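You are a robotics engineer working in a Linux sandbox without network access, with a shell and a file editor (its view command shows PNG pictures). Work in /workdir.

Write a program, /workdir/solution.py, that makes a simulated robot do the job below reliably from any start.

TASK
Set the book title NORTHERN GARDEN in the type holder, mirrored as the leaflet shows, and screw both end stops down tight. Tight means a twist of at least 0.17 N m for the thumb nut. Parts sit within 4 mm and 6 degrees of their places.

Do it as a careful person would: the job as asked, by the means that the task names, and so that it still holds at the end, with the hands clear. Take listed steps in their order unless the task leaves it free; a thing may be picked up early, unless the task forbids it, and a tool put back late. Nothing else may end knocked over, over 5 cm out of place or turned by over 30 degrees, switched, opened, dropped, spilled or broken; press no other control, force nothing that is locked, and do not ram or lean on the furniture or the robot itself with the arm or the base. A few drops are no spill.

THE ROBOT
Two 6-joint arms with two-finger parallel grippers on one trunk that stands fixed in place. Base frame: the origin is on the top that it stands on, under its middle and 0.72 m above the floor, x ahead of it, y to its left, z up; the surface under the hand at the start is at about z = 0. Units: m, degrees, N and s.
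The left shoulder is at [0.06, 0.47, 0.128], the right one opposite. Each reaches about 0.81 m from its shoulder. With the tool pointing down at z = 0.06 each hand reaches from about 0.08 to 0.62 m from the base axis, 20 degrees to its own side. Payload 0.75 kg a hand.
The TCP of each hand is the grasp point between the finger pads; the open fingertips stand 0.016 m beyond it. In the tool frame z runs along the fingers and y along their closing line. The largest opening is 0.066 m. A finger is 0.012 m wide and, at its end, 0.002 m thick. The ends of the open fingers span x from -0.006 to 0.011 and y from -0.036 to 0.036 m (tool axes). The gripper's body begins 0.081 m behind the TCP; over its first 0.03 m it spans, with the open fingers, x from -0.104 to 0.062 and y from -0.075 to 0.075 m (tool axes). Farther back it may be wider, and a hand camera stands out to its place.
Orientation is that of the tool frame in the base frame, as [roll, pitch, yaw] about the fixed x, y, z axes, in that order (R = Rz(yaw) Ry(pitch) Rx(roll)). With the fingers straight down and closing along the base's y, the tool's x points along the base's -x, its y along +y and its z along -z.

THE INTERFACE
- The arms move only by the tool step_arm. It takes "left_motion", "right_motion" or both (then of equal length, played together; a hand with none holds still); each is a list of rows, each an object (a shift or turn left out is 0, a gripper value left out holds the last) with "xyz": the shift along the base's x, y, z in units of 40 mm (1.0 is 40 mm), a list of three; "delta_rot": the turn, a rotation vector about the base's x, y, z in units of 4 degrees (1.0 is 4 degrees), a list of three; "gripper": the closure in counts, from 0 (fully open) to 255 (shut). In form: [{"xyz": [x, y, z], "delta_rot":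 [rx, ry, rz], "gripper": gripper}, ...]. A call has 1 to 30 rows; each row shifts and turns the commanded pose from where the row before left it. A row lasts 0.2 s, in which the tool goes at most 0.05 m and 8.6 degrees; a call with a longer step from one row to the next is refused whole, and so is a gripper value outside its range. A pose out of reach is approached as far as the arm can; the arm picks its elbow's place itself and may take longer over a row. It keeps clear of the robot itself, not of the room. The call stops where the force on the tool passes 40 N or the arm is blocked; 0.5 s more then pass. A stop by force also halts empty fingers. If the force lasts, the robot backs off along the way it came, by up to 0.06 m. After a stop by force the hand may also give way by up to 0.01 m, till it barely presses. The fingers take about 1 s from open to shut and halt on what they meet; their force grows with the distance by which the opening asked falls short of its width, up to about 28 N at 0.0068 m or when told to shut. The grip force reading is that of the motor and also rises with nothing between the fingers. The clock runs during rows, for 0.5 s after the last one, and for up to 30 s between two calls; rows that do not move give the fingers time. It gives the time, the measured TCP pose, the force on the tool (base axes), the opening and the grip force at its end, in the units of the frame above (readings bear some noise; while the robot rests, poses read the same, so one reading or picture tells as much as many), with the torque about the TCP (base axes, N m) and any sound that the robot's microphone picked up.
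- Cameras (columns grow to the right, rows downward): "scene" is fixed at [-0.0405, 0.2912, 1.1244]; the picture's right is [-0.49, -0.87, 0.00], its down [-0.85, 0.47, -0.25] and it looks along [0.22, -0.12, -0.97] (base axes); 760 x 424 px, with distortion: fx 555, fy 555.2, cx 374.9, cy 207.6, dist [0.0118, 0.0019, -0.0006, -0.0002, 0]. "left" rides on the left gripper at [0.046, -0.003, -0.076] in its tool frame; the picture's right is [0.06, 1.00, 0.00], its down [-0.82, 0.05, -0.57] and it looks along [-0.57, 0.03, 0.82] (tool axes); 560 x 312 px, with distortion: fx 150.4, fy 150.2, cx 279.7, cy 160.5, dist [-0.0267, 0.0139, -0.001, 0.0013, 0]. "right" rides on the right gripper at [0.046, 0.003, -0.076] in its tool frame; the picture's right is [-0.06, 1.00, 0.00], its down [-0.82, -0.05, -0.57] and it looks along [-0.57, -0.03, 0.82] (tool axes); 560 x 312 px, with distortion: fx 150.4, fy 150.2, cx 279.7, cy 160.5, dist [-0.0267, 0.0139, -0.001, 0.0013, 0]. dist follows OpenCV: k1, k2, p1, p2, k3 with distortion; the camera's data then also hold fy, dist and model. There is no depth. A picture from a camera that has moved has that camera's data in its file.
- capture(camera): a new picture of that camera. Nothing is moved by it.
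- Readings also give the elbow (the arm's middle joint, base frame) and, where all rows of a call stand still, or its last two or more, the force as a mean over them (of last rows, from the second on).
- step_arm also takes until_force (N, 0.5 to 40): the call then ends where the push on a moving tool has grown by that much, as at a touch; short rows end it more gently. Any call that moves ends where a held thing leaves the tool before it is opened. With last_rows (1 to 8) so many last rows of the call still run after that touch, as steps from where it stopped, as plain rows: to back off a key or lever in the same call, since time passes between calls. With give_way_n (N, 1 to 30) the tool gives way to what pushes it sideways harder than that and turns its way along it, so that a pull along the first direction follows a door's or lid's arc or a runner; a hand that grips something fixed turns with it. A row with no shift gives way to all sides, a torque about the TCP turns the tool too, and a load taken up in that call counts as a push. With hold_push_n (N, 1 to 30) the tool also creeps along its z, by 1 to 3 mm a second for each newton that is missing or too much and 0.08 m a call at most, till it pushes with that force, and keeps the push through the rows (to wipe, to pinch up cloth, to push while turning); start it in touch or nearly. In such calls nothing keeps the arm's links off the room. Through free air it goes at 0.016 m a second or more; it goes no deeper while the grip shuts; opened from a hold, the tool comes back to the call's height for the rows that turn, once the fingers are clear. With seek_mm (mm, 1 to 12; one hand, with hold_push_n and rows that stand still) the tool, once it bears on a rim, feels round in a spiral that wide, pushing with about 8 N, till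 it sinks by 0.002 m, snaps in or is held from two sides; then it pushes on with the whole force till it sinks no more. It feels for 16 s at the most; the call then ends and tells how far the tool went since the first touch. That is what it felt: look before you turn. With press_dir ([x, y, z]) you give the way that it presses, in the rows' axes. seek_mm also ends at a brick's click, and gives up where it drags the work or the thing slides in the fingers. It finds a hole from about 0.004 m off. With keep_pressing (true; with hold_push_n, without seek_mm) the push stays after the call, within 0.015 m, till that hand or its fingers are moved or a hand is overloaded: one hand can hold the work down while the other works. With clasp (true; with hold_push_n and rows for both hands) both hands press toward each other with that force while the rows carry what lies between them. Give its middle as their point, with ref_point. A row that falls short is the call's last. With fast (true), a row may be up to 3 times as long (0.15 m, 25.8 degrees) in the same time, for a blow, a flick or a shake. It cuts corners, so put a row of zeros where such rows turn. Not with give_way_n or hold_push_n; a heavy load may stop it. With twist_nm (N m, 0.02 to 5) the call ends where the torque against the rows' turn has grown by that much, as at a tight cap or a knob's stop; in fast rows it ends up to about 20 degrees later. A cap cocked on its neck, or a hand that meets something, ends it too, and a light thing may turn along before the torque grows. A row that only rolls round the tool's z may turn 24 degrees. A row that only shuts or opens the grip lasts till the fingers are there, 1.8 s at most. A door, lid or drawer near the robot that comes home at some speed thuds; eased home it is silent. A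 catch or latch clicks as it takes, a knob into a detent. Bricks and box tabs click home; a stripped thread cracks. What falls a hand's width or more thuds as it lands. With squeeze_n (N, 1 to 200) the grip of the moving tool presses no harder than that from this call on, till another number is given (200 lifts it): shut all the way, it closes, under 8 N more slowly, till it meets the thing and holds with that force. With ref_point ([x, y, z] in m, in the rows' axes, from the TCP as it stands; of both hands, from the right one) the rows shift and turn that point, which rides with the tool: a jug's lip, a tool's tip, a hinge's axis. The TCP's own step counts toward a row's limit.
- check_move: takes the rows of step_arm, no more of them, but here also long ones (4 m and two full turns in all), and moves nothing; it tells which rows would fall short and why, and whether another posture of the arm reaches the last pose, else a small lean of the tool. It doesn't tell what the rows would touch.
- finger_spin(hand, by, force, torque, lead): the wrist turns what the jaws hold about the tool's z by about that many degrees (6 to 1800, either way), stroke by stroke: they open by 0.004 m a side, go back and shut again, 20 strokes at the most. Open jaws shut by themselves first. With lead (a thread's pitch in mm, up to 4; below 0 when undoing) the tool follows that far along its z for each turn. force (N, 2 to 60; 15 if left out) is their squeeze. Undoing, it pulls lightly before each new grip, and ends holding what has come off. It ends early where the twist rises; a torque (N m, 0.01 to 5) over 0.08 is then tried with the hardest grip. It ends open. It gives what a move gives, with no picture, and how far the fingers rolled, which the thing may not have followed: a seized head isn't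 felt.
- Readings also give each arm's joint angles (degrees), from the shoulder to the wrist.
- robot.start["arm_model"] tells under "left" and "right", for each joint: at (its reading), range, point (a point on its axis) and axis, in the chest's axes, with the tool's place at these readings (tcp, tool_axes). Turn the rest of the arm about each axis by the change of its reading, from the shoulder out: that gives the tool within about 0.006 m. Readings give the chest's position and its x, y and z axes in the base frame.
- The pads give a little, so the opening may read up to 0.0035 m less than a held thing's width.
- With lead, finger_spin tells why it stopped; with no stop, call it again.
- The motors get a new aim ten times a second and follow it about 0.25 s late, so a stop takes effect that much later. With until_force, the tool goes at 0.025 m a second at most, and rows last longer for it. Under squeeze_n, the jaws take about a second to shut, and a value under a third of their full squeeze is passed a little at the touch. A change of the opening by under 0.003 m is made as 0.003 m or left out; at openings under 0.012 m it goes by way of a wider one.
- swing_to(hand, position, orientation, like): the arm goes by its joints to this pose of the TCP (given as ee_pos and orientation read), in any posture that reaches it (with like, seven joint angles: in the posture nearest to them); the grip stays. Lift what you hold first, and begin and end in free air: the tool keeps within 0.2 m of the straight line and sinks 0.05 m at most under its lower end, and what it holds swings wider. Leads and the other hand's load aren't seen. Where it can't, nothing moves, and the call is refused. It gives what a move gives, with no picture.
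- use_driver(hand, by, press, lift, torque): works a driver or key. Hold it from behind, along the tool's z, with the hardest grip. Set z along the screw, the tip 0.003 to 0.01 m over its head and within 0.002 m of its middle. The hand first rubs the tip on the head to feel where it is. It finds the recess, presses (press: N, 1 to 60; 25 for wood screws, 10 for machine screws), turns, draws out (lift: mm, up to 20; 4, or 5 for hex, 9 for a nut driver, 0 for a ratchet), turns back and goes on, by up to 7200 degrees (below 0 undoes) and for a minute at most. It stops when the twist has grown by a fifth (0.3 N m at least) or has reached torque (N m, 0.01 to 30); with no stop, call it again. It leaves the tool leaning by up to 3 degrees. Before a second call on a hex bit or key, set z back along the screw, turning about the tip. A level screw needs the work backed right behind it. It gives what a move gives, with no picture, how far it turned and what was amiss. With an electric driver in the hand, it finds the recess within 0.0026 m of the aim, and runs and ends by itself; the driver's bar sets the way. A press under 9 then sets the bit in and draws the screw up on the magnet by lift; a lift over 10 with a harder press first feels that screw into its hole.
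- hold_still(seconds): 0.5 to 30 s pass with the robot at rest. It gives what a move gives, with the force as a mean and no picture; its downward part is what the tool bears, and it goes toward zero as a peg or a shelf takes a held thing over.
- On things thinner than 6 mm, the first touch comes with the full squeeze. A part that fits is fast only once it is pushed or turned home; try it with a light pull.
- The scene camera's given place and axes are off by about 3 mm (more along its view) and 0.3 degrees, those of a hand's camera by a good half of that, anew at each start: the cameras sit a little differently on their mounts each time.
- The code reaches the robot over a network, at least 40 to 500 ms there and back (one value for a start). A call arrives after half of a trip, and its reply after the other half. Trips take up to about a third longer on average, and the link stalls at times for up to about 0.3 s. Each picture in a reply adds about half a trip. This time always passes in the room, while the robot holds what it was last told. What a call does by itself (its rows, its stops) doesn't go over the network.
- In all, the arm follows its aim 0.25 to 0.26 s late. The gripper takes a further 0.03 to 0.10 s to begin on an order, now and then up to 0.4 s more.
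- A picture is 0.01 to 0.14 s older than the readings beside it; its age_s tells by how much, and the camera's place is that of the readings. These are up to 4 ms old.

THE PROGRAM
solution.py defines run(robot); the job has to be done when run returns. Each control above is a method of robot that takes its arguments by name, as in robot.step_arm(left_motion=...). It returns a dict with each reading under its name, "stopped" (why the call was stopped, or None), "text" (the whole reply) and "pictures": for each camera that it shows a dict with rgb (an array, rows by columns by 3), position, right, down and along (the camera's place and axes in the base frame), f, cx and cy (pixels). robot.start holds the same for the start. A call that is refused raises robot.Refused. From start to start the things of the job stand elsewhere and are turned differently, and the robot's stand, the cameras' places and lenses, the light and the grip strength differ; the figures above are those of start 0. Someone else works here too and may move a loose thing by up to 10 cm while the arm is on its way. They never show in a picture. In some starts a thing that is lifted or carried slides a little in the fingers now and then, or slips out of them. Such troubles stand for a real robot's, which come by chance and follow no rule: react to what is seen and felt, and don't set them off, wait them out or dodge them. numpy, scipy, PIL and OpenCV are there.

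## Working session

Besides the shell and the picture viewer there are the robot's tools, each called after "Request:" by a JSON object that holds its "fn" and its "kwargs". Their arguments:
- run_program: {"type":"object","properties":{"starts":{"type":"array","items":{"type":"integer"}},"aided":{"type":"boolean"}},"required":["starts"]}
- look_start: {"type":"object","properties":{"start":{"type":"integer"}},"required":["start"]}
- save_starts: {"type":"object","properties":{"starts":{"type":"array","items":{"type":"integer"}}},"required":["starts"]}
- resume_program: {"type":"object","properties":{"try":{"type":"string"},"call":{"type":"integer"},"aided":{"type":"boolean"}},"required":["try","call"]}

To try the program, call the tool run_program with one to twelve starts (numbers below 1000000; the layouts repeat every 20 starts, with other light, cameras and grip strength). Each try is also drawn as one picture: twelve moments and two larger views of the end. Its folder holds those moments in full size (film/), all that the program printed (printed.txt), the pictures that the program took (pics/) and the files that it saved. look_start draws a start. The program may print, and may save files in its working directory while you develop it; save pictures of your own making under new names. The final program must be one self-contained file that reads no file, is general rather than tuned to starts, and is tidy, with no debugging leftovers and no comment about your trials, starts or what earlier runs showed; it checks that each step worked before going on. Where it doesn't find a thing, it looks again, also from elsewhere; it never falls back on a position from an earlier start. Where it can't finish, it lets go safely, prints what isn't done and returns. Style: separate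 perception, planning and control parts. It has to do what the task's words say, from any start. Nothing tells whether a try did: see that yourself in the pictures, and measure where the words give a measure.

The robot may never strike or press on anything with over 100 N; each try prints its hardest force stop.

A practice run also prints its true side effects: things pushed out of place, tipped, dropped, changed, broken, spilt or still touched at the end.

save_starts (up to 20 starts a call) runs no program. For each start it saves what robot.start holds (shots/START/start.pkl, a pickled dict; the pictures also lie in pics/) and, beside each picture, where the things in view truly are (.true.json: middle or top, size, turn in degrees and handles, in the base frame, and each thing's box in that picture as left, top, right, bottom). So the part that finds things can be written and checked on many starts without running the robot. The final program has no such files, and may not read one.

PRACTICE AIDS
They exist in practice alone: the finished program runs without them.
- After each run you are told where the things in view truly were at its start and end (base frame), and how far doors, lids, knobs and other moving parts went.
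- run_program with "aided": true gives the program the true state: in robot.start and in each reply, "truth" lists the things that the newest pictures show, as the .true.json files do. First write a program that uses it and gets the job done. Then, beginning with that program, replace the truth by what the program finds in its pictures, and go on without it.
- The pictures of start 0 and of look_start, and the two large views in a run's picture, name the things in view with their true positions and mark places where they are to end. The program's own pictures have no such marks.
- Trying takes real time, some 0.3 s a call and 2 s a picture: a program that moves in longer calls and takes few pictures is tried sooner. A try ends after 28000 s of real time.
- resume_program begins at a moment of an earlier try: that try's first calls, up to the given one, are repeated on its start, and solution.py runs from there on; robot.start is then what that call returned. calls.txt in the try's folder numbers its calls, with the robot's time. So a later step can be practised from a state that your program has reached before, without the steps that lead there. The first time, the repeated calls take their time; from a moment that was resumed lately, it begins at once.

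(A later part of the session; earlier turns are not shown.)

```bash
cd /workdir; sed -n 300,541p src/h_job.py; cat mk.py wrap.py m6.py m5.py ft2.py
```

```text
        arm.follow([raised(arm.pose, 0.3)], free=False, opening=widest_opening(world.scene(), arm.pose, grip) or grip + 6)
        world.forget(thing)
        arm.follow([raised(arm.pose, 35)], speed=8)
        above = pointing_down(*apply(stand, thing.shape.middle)[:2], 80, heading(arm.pose @ DOWN))
        if arm.reaches(above):
            arm.follow([above], speed=15, opening=66)
        arm.look(discover=True)

    def recover(self):
        """After a trouble: lifts the hand clear and frees it."""
        world, arm = self.world, self.active
        thing = world.held(arm.hand)
        if thing and arm.hand.opening < 6:
            for spare in world.loose():
                if spare.name in SPARES and np.linalg.norm((world.pose(spare) - arm.pose)[:2, 3]) < 130:
                    self.homes.setdefault(spare.name, world.pose(spare))
            world.forget(thing)
        arm.rise()
        if world.held(arm.hand):
            stand = self.plan.resting_place(arm, thing)
            if stand is None:
                raise Trouble("there is no room to put a part down")
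            self.put_down(arm, stand)
        else:
            arm.grip(66)
            arm.look(discover=True)


class Job(Handler):
    """The steps of the job, each checked before the next one."""

    TRIES = 10

    def __init__(self, robot):
        super().__init__(robot)
        self.placed, self.tight = {}, set()

    def look_round(self):
        for _ in self.survey():
            pass
        if self.world.holder is None or len(self.world.loose()) < 8:
            raise Trouble("the holder or the parts are not to be seen")
        self.world.ground = [self.world.pose(thing)[:2, 3] for thing in self.world.loose()]
        self.world.census = collections.Counter(thing.name for thing in self.world.loose()) | NEEDED

    def set_sort(self, row, index, name, distance):
        """Tips a sort into its row, lets the wall guide it, and slides it against the one before."""
        delivery = self.fetch(name, seat(row, distance), row)
        before = self.placed.get((row, index - 1))

        def at(across, gap, height, tilt=0):
            return frame(across, row * gap, height) @ tipped(0, -tilt)

        def clearance():
            return 3.5 + (row * (self.world.pose(before, self.world.holder)[1, 3] - before.anchor[1, 3]) if before else 0)

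        sides = [side for side in (-1, 1) if delivery.arm.reaches(delivery.tool(at(4 * side, 4, 14, 11 * side)))] or [-1]
        delivery.bring(at(2.5 * sides[0], clearance(), 14, 8 * sides[0]), 20)
        for side, deeper in zip(sides * 4, (0, 1, 2, 3)):
            if not delivery.aim(at(2.5 * side, clearance(), 14, 8 * side), (1.3, 1.2, 2, 1, 1, 0.8)):
                continue
            gap = clearance() - 0.5
            way = at(2.5 * side, gap, 5.5 - deeper, 8 * side), at(-1.7 * side, gap, 4 - deeper, 6 * side), at(-0.7 * side, gap, 1)
            if delivery.push(*way) < 6 or delivery.push(at(-0.3 * side, gap, 2.5)) < 6:
                break
            delivery.lift(14)
        else:
            raise Trouble("a sort does not go into its row")
        delivery.look()
        for extra in (0, 1, 2):
            if delivery.push(at(0, -1.5 - extra, 1), at(0, -1.5 - extra, -1.5 - extra)) < 2.2 and row * delivery.offset[1, 3] < 1.2:
                break
        delivery.release(spreads(0.4, 1.0, 0, 0, 0, 1))
        delivery.inspect(25)
        self.placed[row, index] = delivery.thing

    def check_rows(self):
        """A sort that has been knocked over at the open end of its row has to be set again."""
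        for (row, index), thing in list(self.placed.items()):
            if thing.missed > 2 and isinstance(index, int) and not {(row, index + 1), (row, "stop")} & set(self.placed):
                trace("UNPLACED", thing.name)
                self.world.forget(self.placed.pop((row, index)))

    def fit_stop(self, row):
        """Drops a stop over its stud with the nose raised, then levels it against the row."""
        delivery = self.fetch("stop", stud(row, BASE_TOP), row)
        top = STUD_TOP - BASE_TOP

        def at(back, height, tilt=0, yaw=0):
            return frame(0, back, height, yaw * DEG) @ tipped(-tilt, 0)

        delivery.bring(at(0, top + 3, 4), 17)
        for back in (0.3, 0.3, 1, -0.5, 0.5):
            if not delivery.aim(at(back, top + 3, 4), (0.6, 0.5, 1.5, 1, 1, 0.5)):
                continue
            if delivery.push(at(back, top - 4, 4)) < top - 2.2 or delivery.push(at(1, top - 6, 4)) < top - 3:
                break
            delivery.lift(top + 3)
        else:
            raise Trouble("a stop does not go over its stud")
        delivery.look()
        for yaw in (0, 2, -2, 0):
            if delivery.push(at(1, min(delivery.offset[2, 3], top - 8), 3, yaw), at(1, 3, 1, -yaw)) < 6.5:
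                break
        else:
            raise Trouble("a stop's nose does not go into the row")
        delivery.look()
        for extra in (0, 1.5):
            if delivery.push(at(0, 1), at(0, -1.5 - extra)) < 2:
                break
        delivery.release(spreads(0.6, 0.6, 0.3, 0, 0, 1.5))
        delivery.inspect(35)
        self.placed[row, "stop"] = delivery.thing

    def start_nut(self, row):
        """Sets a nut on the thread of its stud and gives it its first turn."""
        delivery = self.fetch("nut", frame(*stud(row, THREAD_TOP)[:3, 3]), row)
        top = STUD_TOP - THREAD_TOP
        delivery.bring(frame(z=top + 2), 20)
        for x, y in ((0, 0), (0, 0), (0, 0.6), (0, -0.6), (0.6, 0), (-0.6, 0), (0, 0)):
            if not delivery.aim(frame(x, y, top + 2), (0.4, 0.4, 1.0, 1, 1, 4)):
                continue
            delivery.push(frame(x, y, top - 2.5), speed=1)
            if delivery.push(frame(x, y, max(delivery.offset[2, 3] - 4.5, -1.5)), speed=1) < 2:
                break
            delivery.lift(top + 2)
        else:
            raise Trouble("a nut does not go onto its stud")
        delivery.arm.roll(STROKE / 2, 8, twist_nm=0.15)
        delivery.release(spreads(0.3, 0.3, 2, 0, 0, 0))
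        self.placed[row, "nut"] = delivery.thing

    def reach_for(self, nut, row):
        """Brings open fingers round a nut that is on its stud, unless they are there; gives the arm."""
        world = self.world
        if np.linalg.norm(world.pose(nut, self.active.hand)[:3, 3]) > 30:
            self.find_holder()
            routes = list(self.plan.routes(world.pose(nut), world.pose(nut), grasps(nut.shape, row)))
            if not routes:
                raise Trouble("a nut is out of reach")
            _, arm, hold = min(routes, key=lambda route: route[0])
            self.use(arm).travel(raised(world.pose(nut), 35) @ hold, opening=nut.shape.grip + 12)
            arm.look()
            arm.settle(raised(world.pose(nut), 28) @ hold, (1.5, 1.5, 5, 1, 1, 4))
            arm.follow([world.pose(nut) @ hold], speed=5)
        return self.active

    def tighten(self, row):
        """Runs a nut down stroke by stroke, then turns it on until the twist is enough."""
        world, nut, seated = self.world, self.placed[row, "nut"], BASE_TOP + STOP_PLATE
        arm = self.reach_for(nut, row)
        across = np.copysign(90 * DEG, heading(world.pose(arm.hand, world.holder) @ DOWN))
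        for stroke in range(45):
            turn = wrap(heading(world.pose(arm.hand, world.holder) @ DOWN) - across) / DEG - STROKE / 2
            arm.roll(turn, 22, opening=nut.shape.grip + 7)
            if stroke % 3 == 0:
                world.loosen(nut, spreads(0, 0, 0.8, 0, 0, 0))
                world.loosen(world.holder, spreads(1, 1, 0, 0, 0, 0.6))
                seen = arm.look()
                trace("  nut", world.pose(nut, world.holder)[:3, 3], seen[nut].quality if nut in seen else None, seen[world.holder].quality if world.holder in seen else None, world.pose(world.holder)[:2, 3])
                if not world.good(seen.get(nut)) and not world.good(seen.get(world.holder)):
                    world.holder.missed = 1
                    raise Trouble("the holder is not where it was")
                height = world.pose(nut, world.holder)[2, 3]
            goal = world.pose(world.holder) @ frame(*stud(row, max(height, seated))[:3, 3]) @ grasp(nut.shape, across + STROKE / 2 * DEG, row)
            arm.settle(goal, (1, 1, 1.3, 1, 1, 6), tries=4)
            arm.roll(STROKE, 8, opening=0, sink=0.5, twist_nm=0.15)
            trace("   ", stroke, arm.error(goal, [1] * 6)[:5], arm.hand.force, arm.hand.torque[2], arm.hand.opening, arm.stopped and arm.stopped[30:70])
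            height -= PITCH * STROKE / 360
            if arm.hand.opening < nut.shape.grip - 6:
                world.forget(self.placed.pop((row, "nut")))
                raise Trouble("a nut has come off its stud")
            if "torque" in (arm.stopped or "") and self.snug(arm) and height < seated + 1.5:
                self.tight.add(row)
                arm.grip(nut.shape.grip + 7)
                arm.follow([raised(arm.pose, 35)], speed=8)
                return
        raise Trouble("a nut does not get tight")

    @staticmethod
    def snug(arm):
        """Turns on in small steps; tells whether the twist got to its mark."""
        for _ in range(12):
            arm.roll(3, 3)
            twist = [arm.hand.torque[2]]
            if twist[0] > TWIST - 0.05:
                for _ in range(2):
                    arm.send([arm.command])
                    twist.append(arm.hand.torque[2])
            trace("    twist", *twist)
            if np.mean(twist) > TWIST:
                return True
        return False

    def open_steps(self):
        """What is still to be done, in order: a title, a method and its arguments for each."""
        steps = [("looking over the table", self.world.ground, self.look_round, ())]
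        for row, index, name, distance in slots():
            steps.append((f"sort {index + 1} of the {ROW_NAMES[row]} row", (row, index) in self.placed, self.set_sort,
                          (row, index, name, distance)))
        for row in ROWS:
            steps.append((f"the {ROW_NAMES[row]} end stop", (row, "stop") in self.placed, self.fit_stop, (row,)))
        for row in ROWS:
            steps.append((f"setting on the {ROW_NAMES[row]} nut", (row, "nut") in self.placed, self.start_nut, (row,)))
            steps.append((f"tightening the {ROW_NAMES[row]} nut", row in self.tight, self.tighten, (row,)))
        return [(title, action, arguments) for title, done, action, arguments in steps if not done]

    def run(self):
        tries, trouble = collections.Counter(), None
        while self.open_steps() and tries[self.open_steps()[0][0]] < self.TRIES:
            tries[self.open_steps()[0][0]] += 1
            checkpoint(self)
            try:
                if trouble:
                    self.recover()
                    trouble = None
                if self.world.ground:
                    self.check_rows()
                    self.gather()
                _, action, arguments = self.open_steps()[0]
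                action(*arguments)
            except Trouble as error:
                trouble = str(error)
                trace("TROUBLE", self.open_steps()[0][0], trouble)
                print(*["TROUBLE", self.open_steps()[0][0], trouble] * ("practice" not in trouble), end="; ")
        self.withdraw(trouble)

    def withdraw(self, trouble):
        """Frees the hands and parks them, and tells what is not done."""
        for action in [self.recover] * bool(trouble) + [arm.park for arm in self.arms.values()]:
            try:
                action()
            except Trouble as error:
                print("While clearing the hands:", error)
        if self.open_steps():
            print(f"Gave up: {trouble}. Not done:", ", ".join(title for title, _, _ in self.open_steps()))
        else:
            print("The title is set and both stops are tight.")


def run(robot):
    Job(robot).run()
# mk.py [stop=N] [resume=RUN:CALL] [main=file]
import sys,pickle,base64
from dv import source
o=dict(a.split('=') for a in sys.argv[1:]); res=None
if 'resume' in o:
    run,n=o['resume'].split(':'); ck=dict(pickle.load(open(f'/workdir/runs/{run}/log.pkl','rb'))['ck']); res=(int(n),base64.b64encode(ck[int(n)]).decode())
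s=source()+f"\n_STOP={o.get('stop')}\n_RESUME={res!r}\n"+open('/workdir/wrap.py').read()+(open(o['main']).read() if 'main' in o else '')
compile(s,'s','exec'); open('/workdir/solution.py','w').write(s)

# ---- development wrapper
import pickle as _pk, base64 as _b64, zlib as _zl, time as _tm, traceback as _tb
np.set_printoptions(precision=1, suppress=True, linewidth=200)
_CAP = [1300]; _LOG = []; _N = [0]; _CK = []; _TR = []
def trace(*a):
    s = ' '.join(f'{x:.2f}' if isinstance(x, float) else str(x) for x in a if x is not None)
    _TR.append(f'[{_N[0]}] ' + s)
class _P(_pk.Pickler):
    def persistent_id(s, o):
        if isinstance(o, Shape): return ('shape', o.name, float(o.points[0, 1]))
        if isinstance(o, (GlyphReader, View, _Rec, Sighting)): return (type(o).__name__,)
    def reducer_override(s, o): return NotImplemented
def _dump(o):
    import io; f = io.BytesIO(); _walk = _flat(o); _pk.dump(_walk, f); return _zl.compress(f.getvalue(), 1)
def _flat(o, memo=None):
    memo = {} if memo is None else memo
    if isinstance(o, Shape): return ('#shape', o.name, float(o.points[0, 1]))
    if isinstance(o, (GlyphReader, View, _Rec, Sighting)): return ('#' + type(o).__name__,)
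    if type(o).__name__ in ('Job', 'Arm', 'World', 'Hand', 'Thing', 'Chain'):
        if id(o) in memo: return ('#ref', memo[id(o)])
        k = memo[id(o)] = len(memo); return ('#obj', k, type(o).__name__, {a: _flat(v, memo) for a, v in vars(o).items() if a != 'reply'})
    if isinstance(o, collections.Counter): return o
    if isinstance(o, dict): return ('#dict', [(_flat(k, memo), _flat(v, memo)) for k, v in o.items()])
    if isinstance(o, (list, tuple, set)): return ('#' + type(o).__name__, [_flat(v, memo) for v in o])
    return o
_RD = []
def _unflat(o, robot, memo):
    if not isinstance(o, tuple): return o
    u = lambda v: _unflat(v, robot, memo)
    if o[0] == '#shape': return finger_shape(int(np.sign(o[2]))) if o[1] == 'finger' else FALLEN[o[1][7:]] if o[1].startswith('fallen') else SHAPES[o[1]]
    if o[0] == '#GlyphReader':
        if not _RD: _RD.append(GlyphReader())
        return _RD[0]
    if o[0] == '#_Rec': return robot
    if o[0] == '#ref': return memo[o[1]]
    if o[0] == '#obj':
        x = memo[o[1]] = object.__new__(globals()[o[2]])
        if o[2] == 'World': x.lost, x.taken, x.census = [], [], NEEDED + collections.Counter('BCPF')
        if o[2] == "Arm": x.refused = []
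        if o[2] == 'Job': x.stuck, x.homes, x.tight = set(), {}, set()
        for a, v in o[3].items(): setattr(x, a, u(v))
        return x
    if o[0] == '#dict': return {u(k): u(v) for k, v in o[1]}
    if o[0] in ('#list', '#tuple', '#set'): return {'#list': list, '#tuple': tuple, '#set': set}[o[0]](u(v) for v in o[1])
def _load(b, robot=None): return _unflat(_pk.loads(_zl.decompress(b)), robot, {})
def checkpoint(job):
    _CK.append((_N[0], _dump(job))); trace('checkpoint', _LOG[-1]['r'].get('time') if _LOG else 0)
    if _STOP is not None and len(_CK) > _STOP: raise SystemExit
class _Rec:
    def __init__(s, robot): s._r = robot; s.start = robot.start; s.Refused = robot.Refused
    def __getattr__(s, name):
        f = getattr(s._r, name)
        def call(**kw):
            if _N[0] > _CAP[0]: print('CAP'); raise SystemExit
            r = f(**kw); _N[0] += 1; q = dict(r)
            q['pictures'] = {c: {k: v for k, v in p.items() if k != 'rgb'} for c, p in r.get('pictures', {}).items()}
            _LOG.append(dict(n=_N[0], name=name, kw=kw, r=q)); return r
        return call
_observe = World.observe
def _obs(s, hand, picture, *a, **k):
    if _LOG: _LOG[-1]['world'] = _dump(s); _LOG[-1]['args'] = (a, k)
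    return _observe(s, hand, picture, *a, **k)
World.observe = _obs
_run = run
def run(robot):
    rec = _Rec(robot)
    try:
        if _RESUME:
            _N[0] = _RESUME[0]; job = _load(_b64.b64decode(_RESUME[1]), rec)
        else: job = Job(rec)
        (_main(job, rec) if '_main' in globals() else job.run())
    except SystemExit: pass
    except Exception: trace(_tb.format_exc()); print(_tb.format_exc()[-600:])
    finally:
        _pk.dump(dict(log=_LOG, ck=_CK, start={k: v for k, v in robot.start.items() if k != 'pictures'}), open('log.pkl', 'wb')); open('trace.txt', 'w').write('\n'.join(_TR) + '\n')

def _main(job, robot):
    import sys
    rng = np.random.default_rng(int(abs(job.world.hands['left'].read[0, 3] * 1000 + job.world.hands['right'].read[1, 3] * 77)) + _N[0])
    travel = Arm.travel; last = []; Job.TRIES = 5; _CAP[0] = _N[0] + 1000
    def faulty(arm, goal, opening=None):
        t = job.world.held(arm.hand)
        if t and sys._getframe(1).f_code.co_name == 'bring' and rng.random() < (0.0 if t.name in LETTERS or t.name == SPACER else 0.75) and last.count((t.name, len(job.placed))) < 1:
            here = arm.pose; s = rng.random() ** 1.3
            a, b = (raised(p, TRAVEL - p[2, 3]) for p in (here, goal))
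            mid = moved(a, s * difference(b, a)); nxt = moved(a, min(s + 0.35, 1) * difference(b, a))
            if arm.solve(mid) is not None and arm.solve(nxt) is not None:
                arm.follow([a, mid]); arm.follow([nxt], opening=45, speed=12); arm.grip(0)
                last.append((t.name, len(job.placed))); trace('DROP', repr(t.name), mid[:2, 3]); print('DROP', repr(t.name), end='; ')
                raise Trouble('practice drop')
        return travel(arm, goal, opening)
    Arm.travel = faulty
    if _RESUME: job.recover()
    job.run()

def _main(job, robot):
    import sys
    rng = np.random.default_rng(int(abs(job.world.hands['left'].read[0, 3] * 1000 + job.world.hands['right'].read[1, 3] * 77)) + _N[0])
    travel = Arm.travel; last = []; Job.TRIES = 4; _CAP[0] = _N[0] + 600
    def faulty(arm, goal, opening=None):
        t = job.world.held(arm.hand)
        if t and sys._getframe(1).f_code.co_name == 'bring' and rng.random() < (0.4 if t.name in LETTERS else 0.6) and t.name not in last[-1:]:
            here = arm.pose; s = rng.random() ** 1.3
            a, b = (raised(p, TRAVEL - p[2, 3]) for p in (here, goal))
            mid = moved(a, s * difference(b, a)); nxt = moved(a, min(s + 0.35, 1) * difference(b, a))
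            if arm.solve(mid) is not None and arm.solve(nxt) is not None:
                arm.follow([a, mid]); arm.follow([nxt], opening=45, speed=12); arm.grip(0)
                last.append(t.name); trace('DROP', repr(t.name), mid[:2, 3]); print('DROP', repr(t.name), end='; ')
                raise Trouble('practice drop')
        return travel(arm, goal, opening)
    Arm.travel = faulty
    if _RESUME: job.recover()
    job.run()
from dv import *
S=devmod(); D=pickle.load(open('ds.pkl','rb'))
def hunt(d):
    H=S.Hunt(d['name'])
    for v in d['views']:
        V=S.View(v['pic']); V.blocked=v['blocked']; H.add(V,v['cam'],[(S.SHAPES[n],p) for n,p in d['views'][-1]['things']])
    return H
if __name__=='__main__':
  for k in eval(sys.argv[1]):
    d=D[k]; t0=time.time(); H=hunt(d); t1=time.time()-t0; C=H.places(d['place'],130); C=[c for c in C if 105<c[0]<390 and -385<c[1]<420]; s=''
    for c in C[:int(sys.argv[2])]:
        pose,sc=H.fit(c); mid=S.apply(pose,H.shape.middle); ok=np.linalg.norm((mid-d['place'])[:2])<(16 if d['name']=='stop' else 9)
        s+=f" {'*' if ok else ''}{H.MERIT@sc:.2f}"+(f"({sc[0]:.2f},{sc[1]:.2f},{sc[2]:.2f})" if ok or H.MERIT@sc>.4 else '')
    print(k,d['tag'],repr(d['name']),len(d['views']),len(C),s,f'{t1:.0f}/{time.time()-t0:.0f}s',flush=True)
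```

```bash
cd /workdir; cat ed.py dv.py; ls runs | tail -30; for d in runs/022* runs/024*; do echo $d; grep -h "twist" $d/trace.txt | awk '{printf "%s ", $3} END {print ""}' | cut -c1-400; done
```

```text
def sub(f,a,b):
    f='/workdir/src/'+f; s=open(f).read(); assert s.count(a)==1,(f,a,s.count(a)); open(f,'w').write(s.replace(a,b))
def between(f,a,b,new):
    f='/workdir/src/'+f; s=open(f).read(); assert s.count(a)==1,(a,s.count(a)); i=s.index(a); j=s.index(b,i+len(a)) if b else len(s); open(f,'w').write(s[:i]+new+s[j:])
import sys,glob,time,types,pickle
import numpy as np, cv2
from tl import load,save,up,grid,caps
np.set_printoptions(precision=2,suppress=True,linewidth=190)
def source(last='z'): return ''.join(open(f).read() for f in sorted(glob.glob('/workdir/src/?_*.py')) if f.split('/')[-1][0]<=last)
def module(last='z'):
    open('/tmp/sol_dev.py','w').write(source(last)); m=types.ModuleType('sol'); sys.modules['sol']=m; exec(compile(source(last),'/tmp/sol_dev.py','exec'),m.__dict__); return m
def draw(S,W,hand,sight,k=2.5,rows=190):
    im=up((255*(W.view.rgb/255.)**.7).astype('u1'),k); cam=W.camera(hand)
    for t,s in sight.items():
        if t.slot is None and t.name!='finger': rel=s.relative
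        else: rel=W.relative(cam,t)[0]
        px=W.view.project(S.apply(rel,s.points))
        for u,f in zip(px,getattr(s,'fits',np.zeros(len(px)))): cv2.circle(im,tuple(int(round(v*4)) for v in (u+.5)*k-.5),3,(0,255,255) if f>.5 else (255,0,0),-1,cv2.LINE_AA,2)
        if len(px): cv2.putText(im,f'{t.name[:2]}{s.quality:.2f}',tuple(int(v) for v in px.max(0)*k),0,.4,(255,255,0) if W.good(s) else (255,0,255))
    return im[:int(rows*k)]
def show(S,W):
    print('; '.join(f"{t.name}({p[0,3]:.1f},{p[1,3]:.1f},{np.degrees(S.heading(p)):.1f})x{t.seen}" for t in sorted(W.things,key=lambda t:t.name) for p in [W.pose(t)]))
def devmod():
    m=types.ModuleType('sol'); sys.modules['sol']=m; s=source()+"\n_STOP=None\n_RESUME=None\n"+open('/workdir/wrap.py').read(); open('/tmp/sol_dev.py','w').write(s)
    exec(compile(s,'/tmp/sol_dev.py','exec'),m.__dict__); np.set_printoptions(precision=2); return m
def runlog(run): return pickle.load(open(glob.glob(f'/workdir/runs/{run}/log.pkl')[0],'rb'))
def shot(S,run,n,L=None):
    e=[e for e in (L or runlog(run))['log'] if e['n']==n][0]; side=e['kw']['camera']; p=dict(e['r']['pictures'][side])
    later=sum(x['name']=='capture' and x['n']>=n for x in (L or runlog(run))['log'])
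    f=sorted(glob.glob(f'/workdir/runs/{run}/pics/*.png'),key=lambda f:int(f.split('/')[-1].split('_')[0]))[-later]; assert side in f
    p['rgb']=cv2.imread(f)[...,::-1].copy()
    W=S._load(e['world']) if 'world' in e else None
    return W,side,p,e
018_start30
018_start31
019_start27
020_start1
020_start2
020_start3
020_start4
020_start5
020_start6
021_start24
022_start32
022_start33
022_start34
022_start35
022_start36
022_start37
023_start32
023_start33
023_start34
023_start35
023_start36
023_start37
024_start20
024_start21
024_start22
024_start23
024_start24
024_start25
024_start26
024_start28
runs/022_start32

runs/022_start33

runs/022_start34

runs/022_start35

runs/022_start36

runs/022_start37

runs/024_start20
0.18 0.23 0.24 0.23 0.28 0.40 0.27 0.32 0.33 0.37 
runs/024_start21
0.22 0.27 0.30 0.35 0.34 
runs/024_start22

runs/024_start23
0.23 0.25 0.30 0.27 0.21 0.21 0.23 0.19 0.17 0.12 0.09 0.19 0.25 0.28 0.32 0.30 0.32 0.23 0.20 0.22 0.26 0.32 0.18 0.35 0.30 0.27 0.29 0.28 0.20 0.19 0.26 0.28 0.33 0.35 0.19 0.15 0.11 -0.03 0.07 0.18 0.18 0.31 
runs/024_start24
0.17 0.22 0.26 0.26 0.22 0.19 0.19 0.15 0.16 0.10 0.13 0.30 0.27 0.32 0.26 0.33 0.34 0.11 0.19 0.27 0.25 0.36 0.10 0.08 0.30 0.33 0.26 0.27 0.19 0.16 0.24 0.24 0.29 0.27 0.05 0.03 0.18 0.16 0.10 0.14 0.04 0.12 0.15 0.25 0.30 0.35 0.20 0.26 0.30 0.33 0.32 0.34 0.24 0.26 0.21 0.23 0.29 0.29 0.20 0.11 0.15 0.06 0.04 0.03 0.26 0.27 0.32 
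runs/024_start25
0.15 0.27 0.25 0.35 0.26 0.24 0.15 0.10 0.21 0.17 0.22 0.27 0.26 0.30 0.31 0.32 0.24 0.08 0.22 0.25 0.27 0.35 0.12 0.06 0.17 0.36 0.32 0.35 0.28 0.12 0.17 0.29 0.32 0.34 0.11 0.09 0.24 0.16 0.11 0.06 0.14 0.09 0.25 0.34 0.32 0.35 0.27 0.32 0.25 0.18 0.15 0.07 0.04 0.10 0.16 0.24 0.30 0.33 0.33 0.26 0.16 0.16 0.16 0.26 0.24 0.27 0.09 0.08 0.17 0.18 0.12 0.10 0.11 0.17 0.26 0.27 0.29 0.31 0.32 0.10 
runs/024_start26

runs/024_start28
0.21 0.28 0.26 0.23 0.31 0.13 0.08 0.14 0.17 0.21 0.07 0.01 0.18 0.31 0.28 0.28 0.27 0.12 0.16 0.16 0.26 0.30 0.28 0.06 0.26 0.27 0.33 0.18 0.12 0.16 0.14 0.23 0.27 0.02 0.05 0.09 0.29 0.32 0.29 0.27 0.13 0.14 0.20 0.25 0.28 0.03 0.08 0.16 0.18 0.29 0.28 0.28 0.20 0.18 0.16 -0.01 0.11 0.10 0.11 0.30 0.08 0.18 0.20 0.21 0.23 0.17 0.06 0.10 0.08 0.11 -0.04 0.02 0.18 0.19 0.09 0.09 -0.01 0.08 0.19 0.
```

```bash
cd /workdir; for r in 024_start24 024_start28; do grep -n -E "twist|^\[[0-9]+\]     [0-9]+ |  nut " runs/$r/trace.txt | grep -B3 -A14 -m2 "twist" | cut -c1-170 | head -60; echo; done; for d in runs/01[6-9]* runs/021*; do echo -n "$d: "; grep -h "twist" $d/trace.txt | awk '{printf "%s ", $3} END {print ""}' | cut -c1-300; done
```

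```text
340:[580]     20 [ 0.8  0.  -0.5 -0.9  0.9] [1.1 0.  0.7] 0.00 23.50
341:[582]   nut [ 20.3 112.1  16.2] 0.84 0.80 [226.4  19.2]
342:[584]     21 [ 1.8  0.7  0.3 -0.7  0.7] [ 0.7  1.1 -0.3] -0.16 23.50 the torque grew by the amount asked; the
343:[585]     twist 0.17
344:[586]     twist 0.22
345:[589]     twist 0.26 0.20 0.21
346:[592]     twist 0.26 0.15 0.14
347:[593]     twist 0.22
348:[594]     twist 0.19
349:[595]     twist 0.19
350:[596]     twist 0.15
351:[597]     twist 0.16
352:[598]     twist 0.10
353:[599]     twist 0.13
354:[602]     twist 0.30 0.29 0.21
355:[605]     22 [-0.4  0.8  1.   0.1 -0.2] [ 0.1  0.2 -0.6] -0.08 23.50 the torque grew by the amount asked; the
356:[608]     twist 0.27 0.20 0.19
357:[611]     twist 0.32 0.24 0.20
358:[614]     twist 0.26 0.17 0.15

351:[624]     20 [ 0.2  0.2 -0.2 -1.1  1.1] [ 1.4 -5.2  3.4] 0.02 23.50
352:[626]   nut [ 19.6 111.9  16.3] 0.87 0.80 [219.1  17.6]
353:[629]     21 [-0.5  1.1 -0.  -0.7  0.4] [-0.5 -0.2 -0.2] -0.11 23.50 the torque grew by the amount asked; the
354:[630]     twist 0.21
355:[633]     twist 0.28 0.20 0.13
356:[636]     twist 0.26 0.23 0.18
357:[637]     twist 0.23
358:[640]     twist 0.31 0.20 0.16
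359:[641]     twist 0.13
360:[642]     twist 0.08
361:[643]     twist 0.14
362:[644]     twist 0.17
363:[645]     twist 0.21
364:[646]     twist 0.07
365:[647]     twist 0.01
366:[651]     22 [ 0.2  1.2  1.3 -0.5  0.5] [ 0.6 -0.8  0.5] -0.11 23.50 the torque grew by the amount asked; the
367:[652]     twist 0.18
368:[655]     twist 0.31 0.21 0.17
369:[658]     twist 0.28 0.24 0.14

runs/016_start2: 
runs/017_start0: 
runs/017_start1: 
runs/017_start13: 
runs/017_start4: 
runs/017_start5: 
runs/017_start6: 
runs/017_start7: 
runs/017_start8: 
runs/018_start20: 
runs/018_start21: 0.07 0.05 0.04 0.05 0.00 0.07 0.04 0.05 0.04 0.02 0.03 0.00 0.06 0.03 0.05 0.08 0.03 0.03 0.03 0.03 0.01 0.04 0.03 -0.01 0.03 0.01 0.05 0.07 -0.03 0.06 0.03 0.03 0.03 0.04 0.02 0.04 0.07 0.07 0.01 0.03 0.05 0.06 0.06 0.05 0.04 0.00 0.06 0.08 0.03 0.09 0.07 0.03 0.05 0.08 0.02 0.06 0.04 0.08 0.07 0.0
runs/018_start22: 
runs/018_start23: 0.05 0.05 0.03 0.06 -0.01 0.05 0.00 0.01 0.00 0.04 0.02 0.00 0.02 0.00 0.01 -0.01 0.01 0.02 0.00 -0.05 -0.01 0.03 0.01 0.01 0.01 0.07 0.05 0.09 0.09 0.04 0.05 0.03 0.07 0.10 0.03 0.09 0.06 0.01 0.02 0.07 0.04 0.00 0.06 0.02 0.01 0.07 0.01 0.07 0.06 0.06 0.03 0.03 0.03 0.04 0.05 0.04 0.05 0.04 0.05 0
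runs/018_start24: 
runs/018_start25: 0.27 0.27 0.32 0.35 0.18 0.08 0.15 0.22 0.32 0.26 0.05 0.04 0.09 0.11 0.12 0.08 0.15 0.18 0.20 0.25 0.30 0.28 0.26 0.13 0.22 0.27 0.29 0.22 0.13 0.17 0.14 0.28 0.26 0.19 0.04 0.06 0.18 0.15 0.11 0.11 0.05 0.10 0.16 0.27 0.25 0.27 0.30 0.26 0.27 0.12 0.15 0.15 0.26 0.29 0.28 0.19 0.07 0.11 0.14 0.22 
runs/018_start26: 0.05 0.06 0.03 0.07 0.05 0.04 0.06 0.05 0.03 0.07 0.05 0.03 0.08 0.02 0.01 0.08 0.00 0.06 0.03 0.01 0.11 0.07 0.07 0.03 0.06 0.05 0.06 0.06 0.06 0.05 0.03 0.03 0.06 0.05 0.03 0.08 0.09 0.04 0.09 0.01 0.10 0.00 0.06 0.07 0.09 0.06 0.06 0.06 0.08 0.08 0.05 0.05 0.05 0.02 0.05 0.04 0.02 0.07 0.13 0.05 
runs/018_start27: 0.02 0.02 0.06 0.07 0.08 0.01 0.04 0.03 0.10 0.03 0.07 0.09 0.05 0.05 0.03 0.05 0.07 0.03 0.07 0.04 0.07 0.08 0.03 0.04 0.05 0.08 0.03 0.08 -0.01 0.06 0.04 0.05 0.10 0.06 0.08 0.05 0.07 0.02 0.04 0.02 -0.02 0.07 0.09 0.08 0.06 0.01 0.05 0.03 0.06 0.06 0.03 0.07 0.05 0.08 0.01 0.05 0.09 0.04 0.03 0.0
runs/018_start28: 0.03 0.03 -0.01 0.01 0.05 -0.02 0.02 0.03 0.02 0.02 -0.02 0.02 0.03 0.01 0.03 -0.04 -0.04 0.03 -0.02 -0.02 -0.02 -0.03 0.00 0.04 0.06 0.05 0.07 0.07 0.09 0.05 0.09 0.06 0.06 0.05 -0.01 0.03 0.01 -0.02 0.00 0.00 0.00 0.00 -0.02 0.03 -0.02 -0.01 0.04 -0.02 0.09 0.08 0.09 0.03 0.10 0.03 0.06 0.07 0.05 
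runs/018_start29: 
runs/018_start30: 
runs/018_start31: 0.07 0.03 0.05 0.08 0.04 0.05 0.04 0.04 0.09 0.03 0.06 0.07 0.06 0.00 0.04 0.07 0.05 0.06 0.04 0.08 0.06 0.05 0.07 0.07 0.06 0.07 0.08 0.08 0.05 0.02 0.04 0.04 0.02 0.11 0.06 0.06 0.02 0.01 0.07 0.04 -0.01 0.02 0.10 0.05 0.06 0.08 0.04 0.09 -0.01 0.07 0.09 0.04 0.02 0.03 0.02 0.03 0.06 0.00 0.04 0.0
runs/019_start27: 0.28 0.27 0.29 0.37 0.20 0.30 0.31 0.38 
runs/021_start24: 
```

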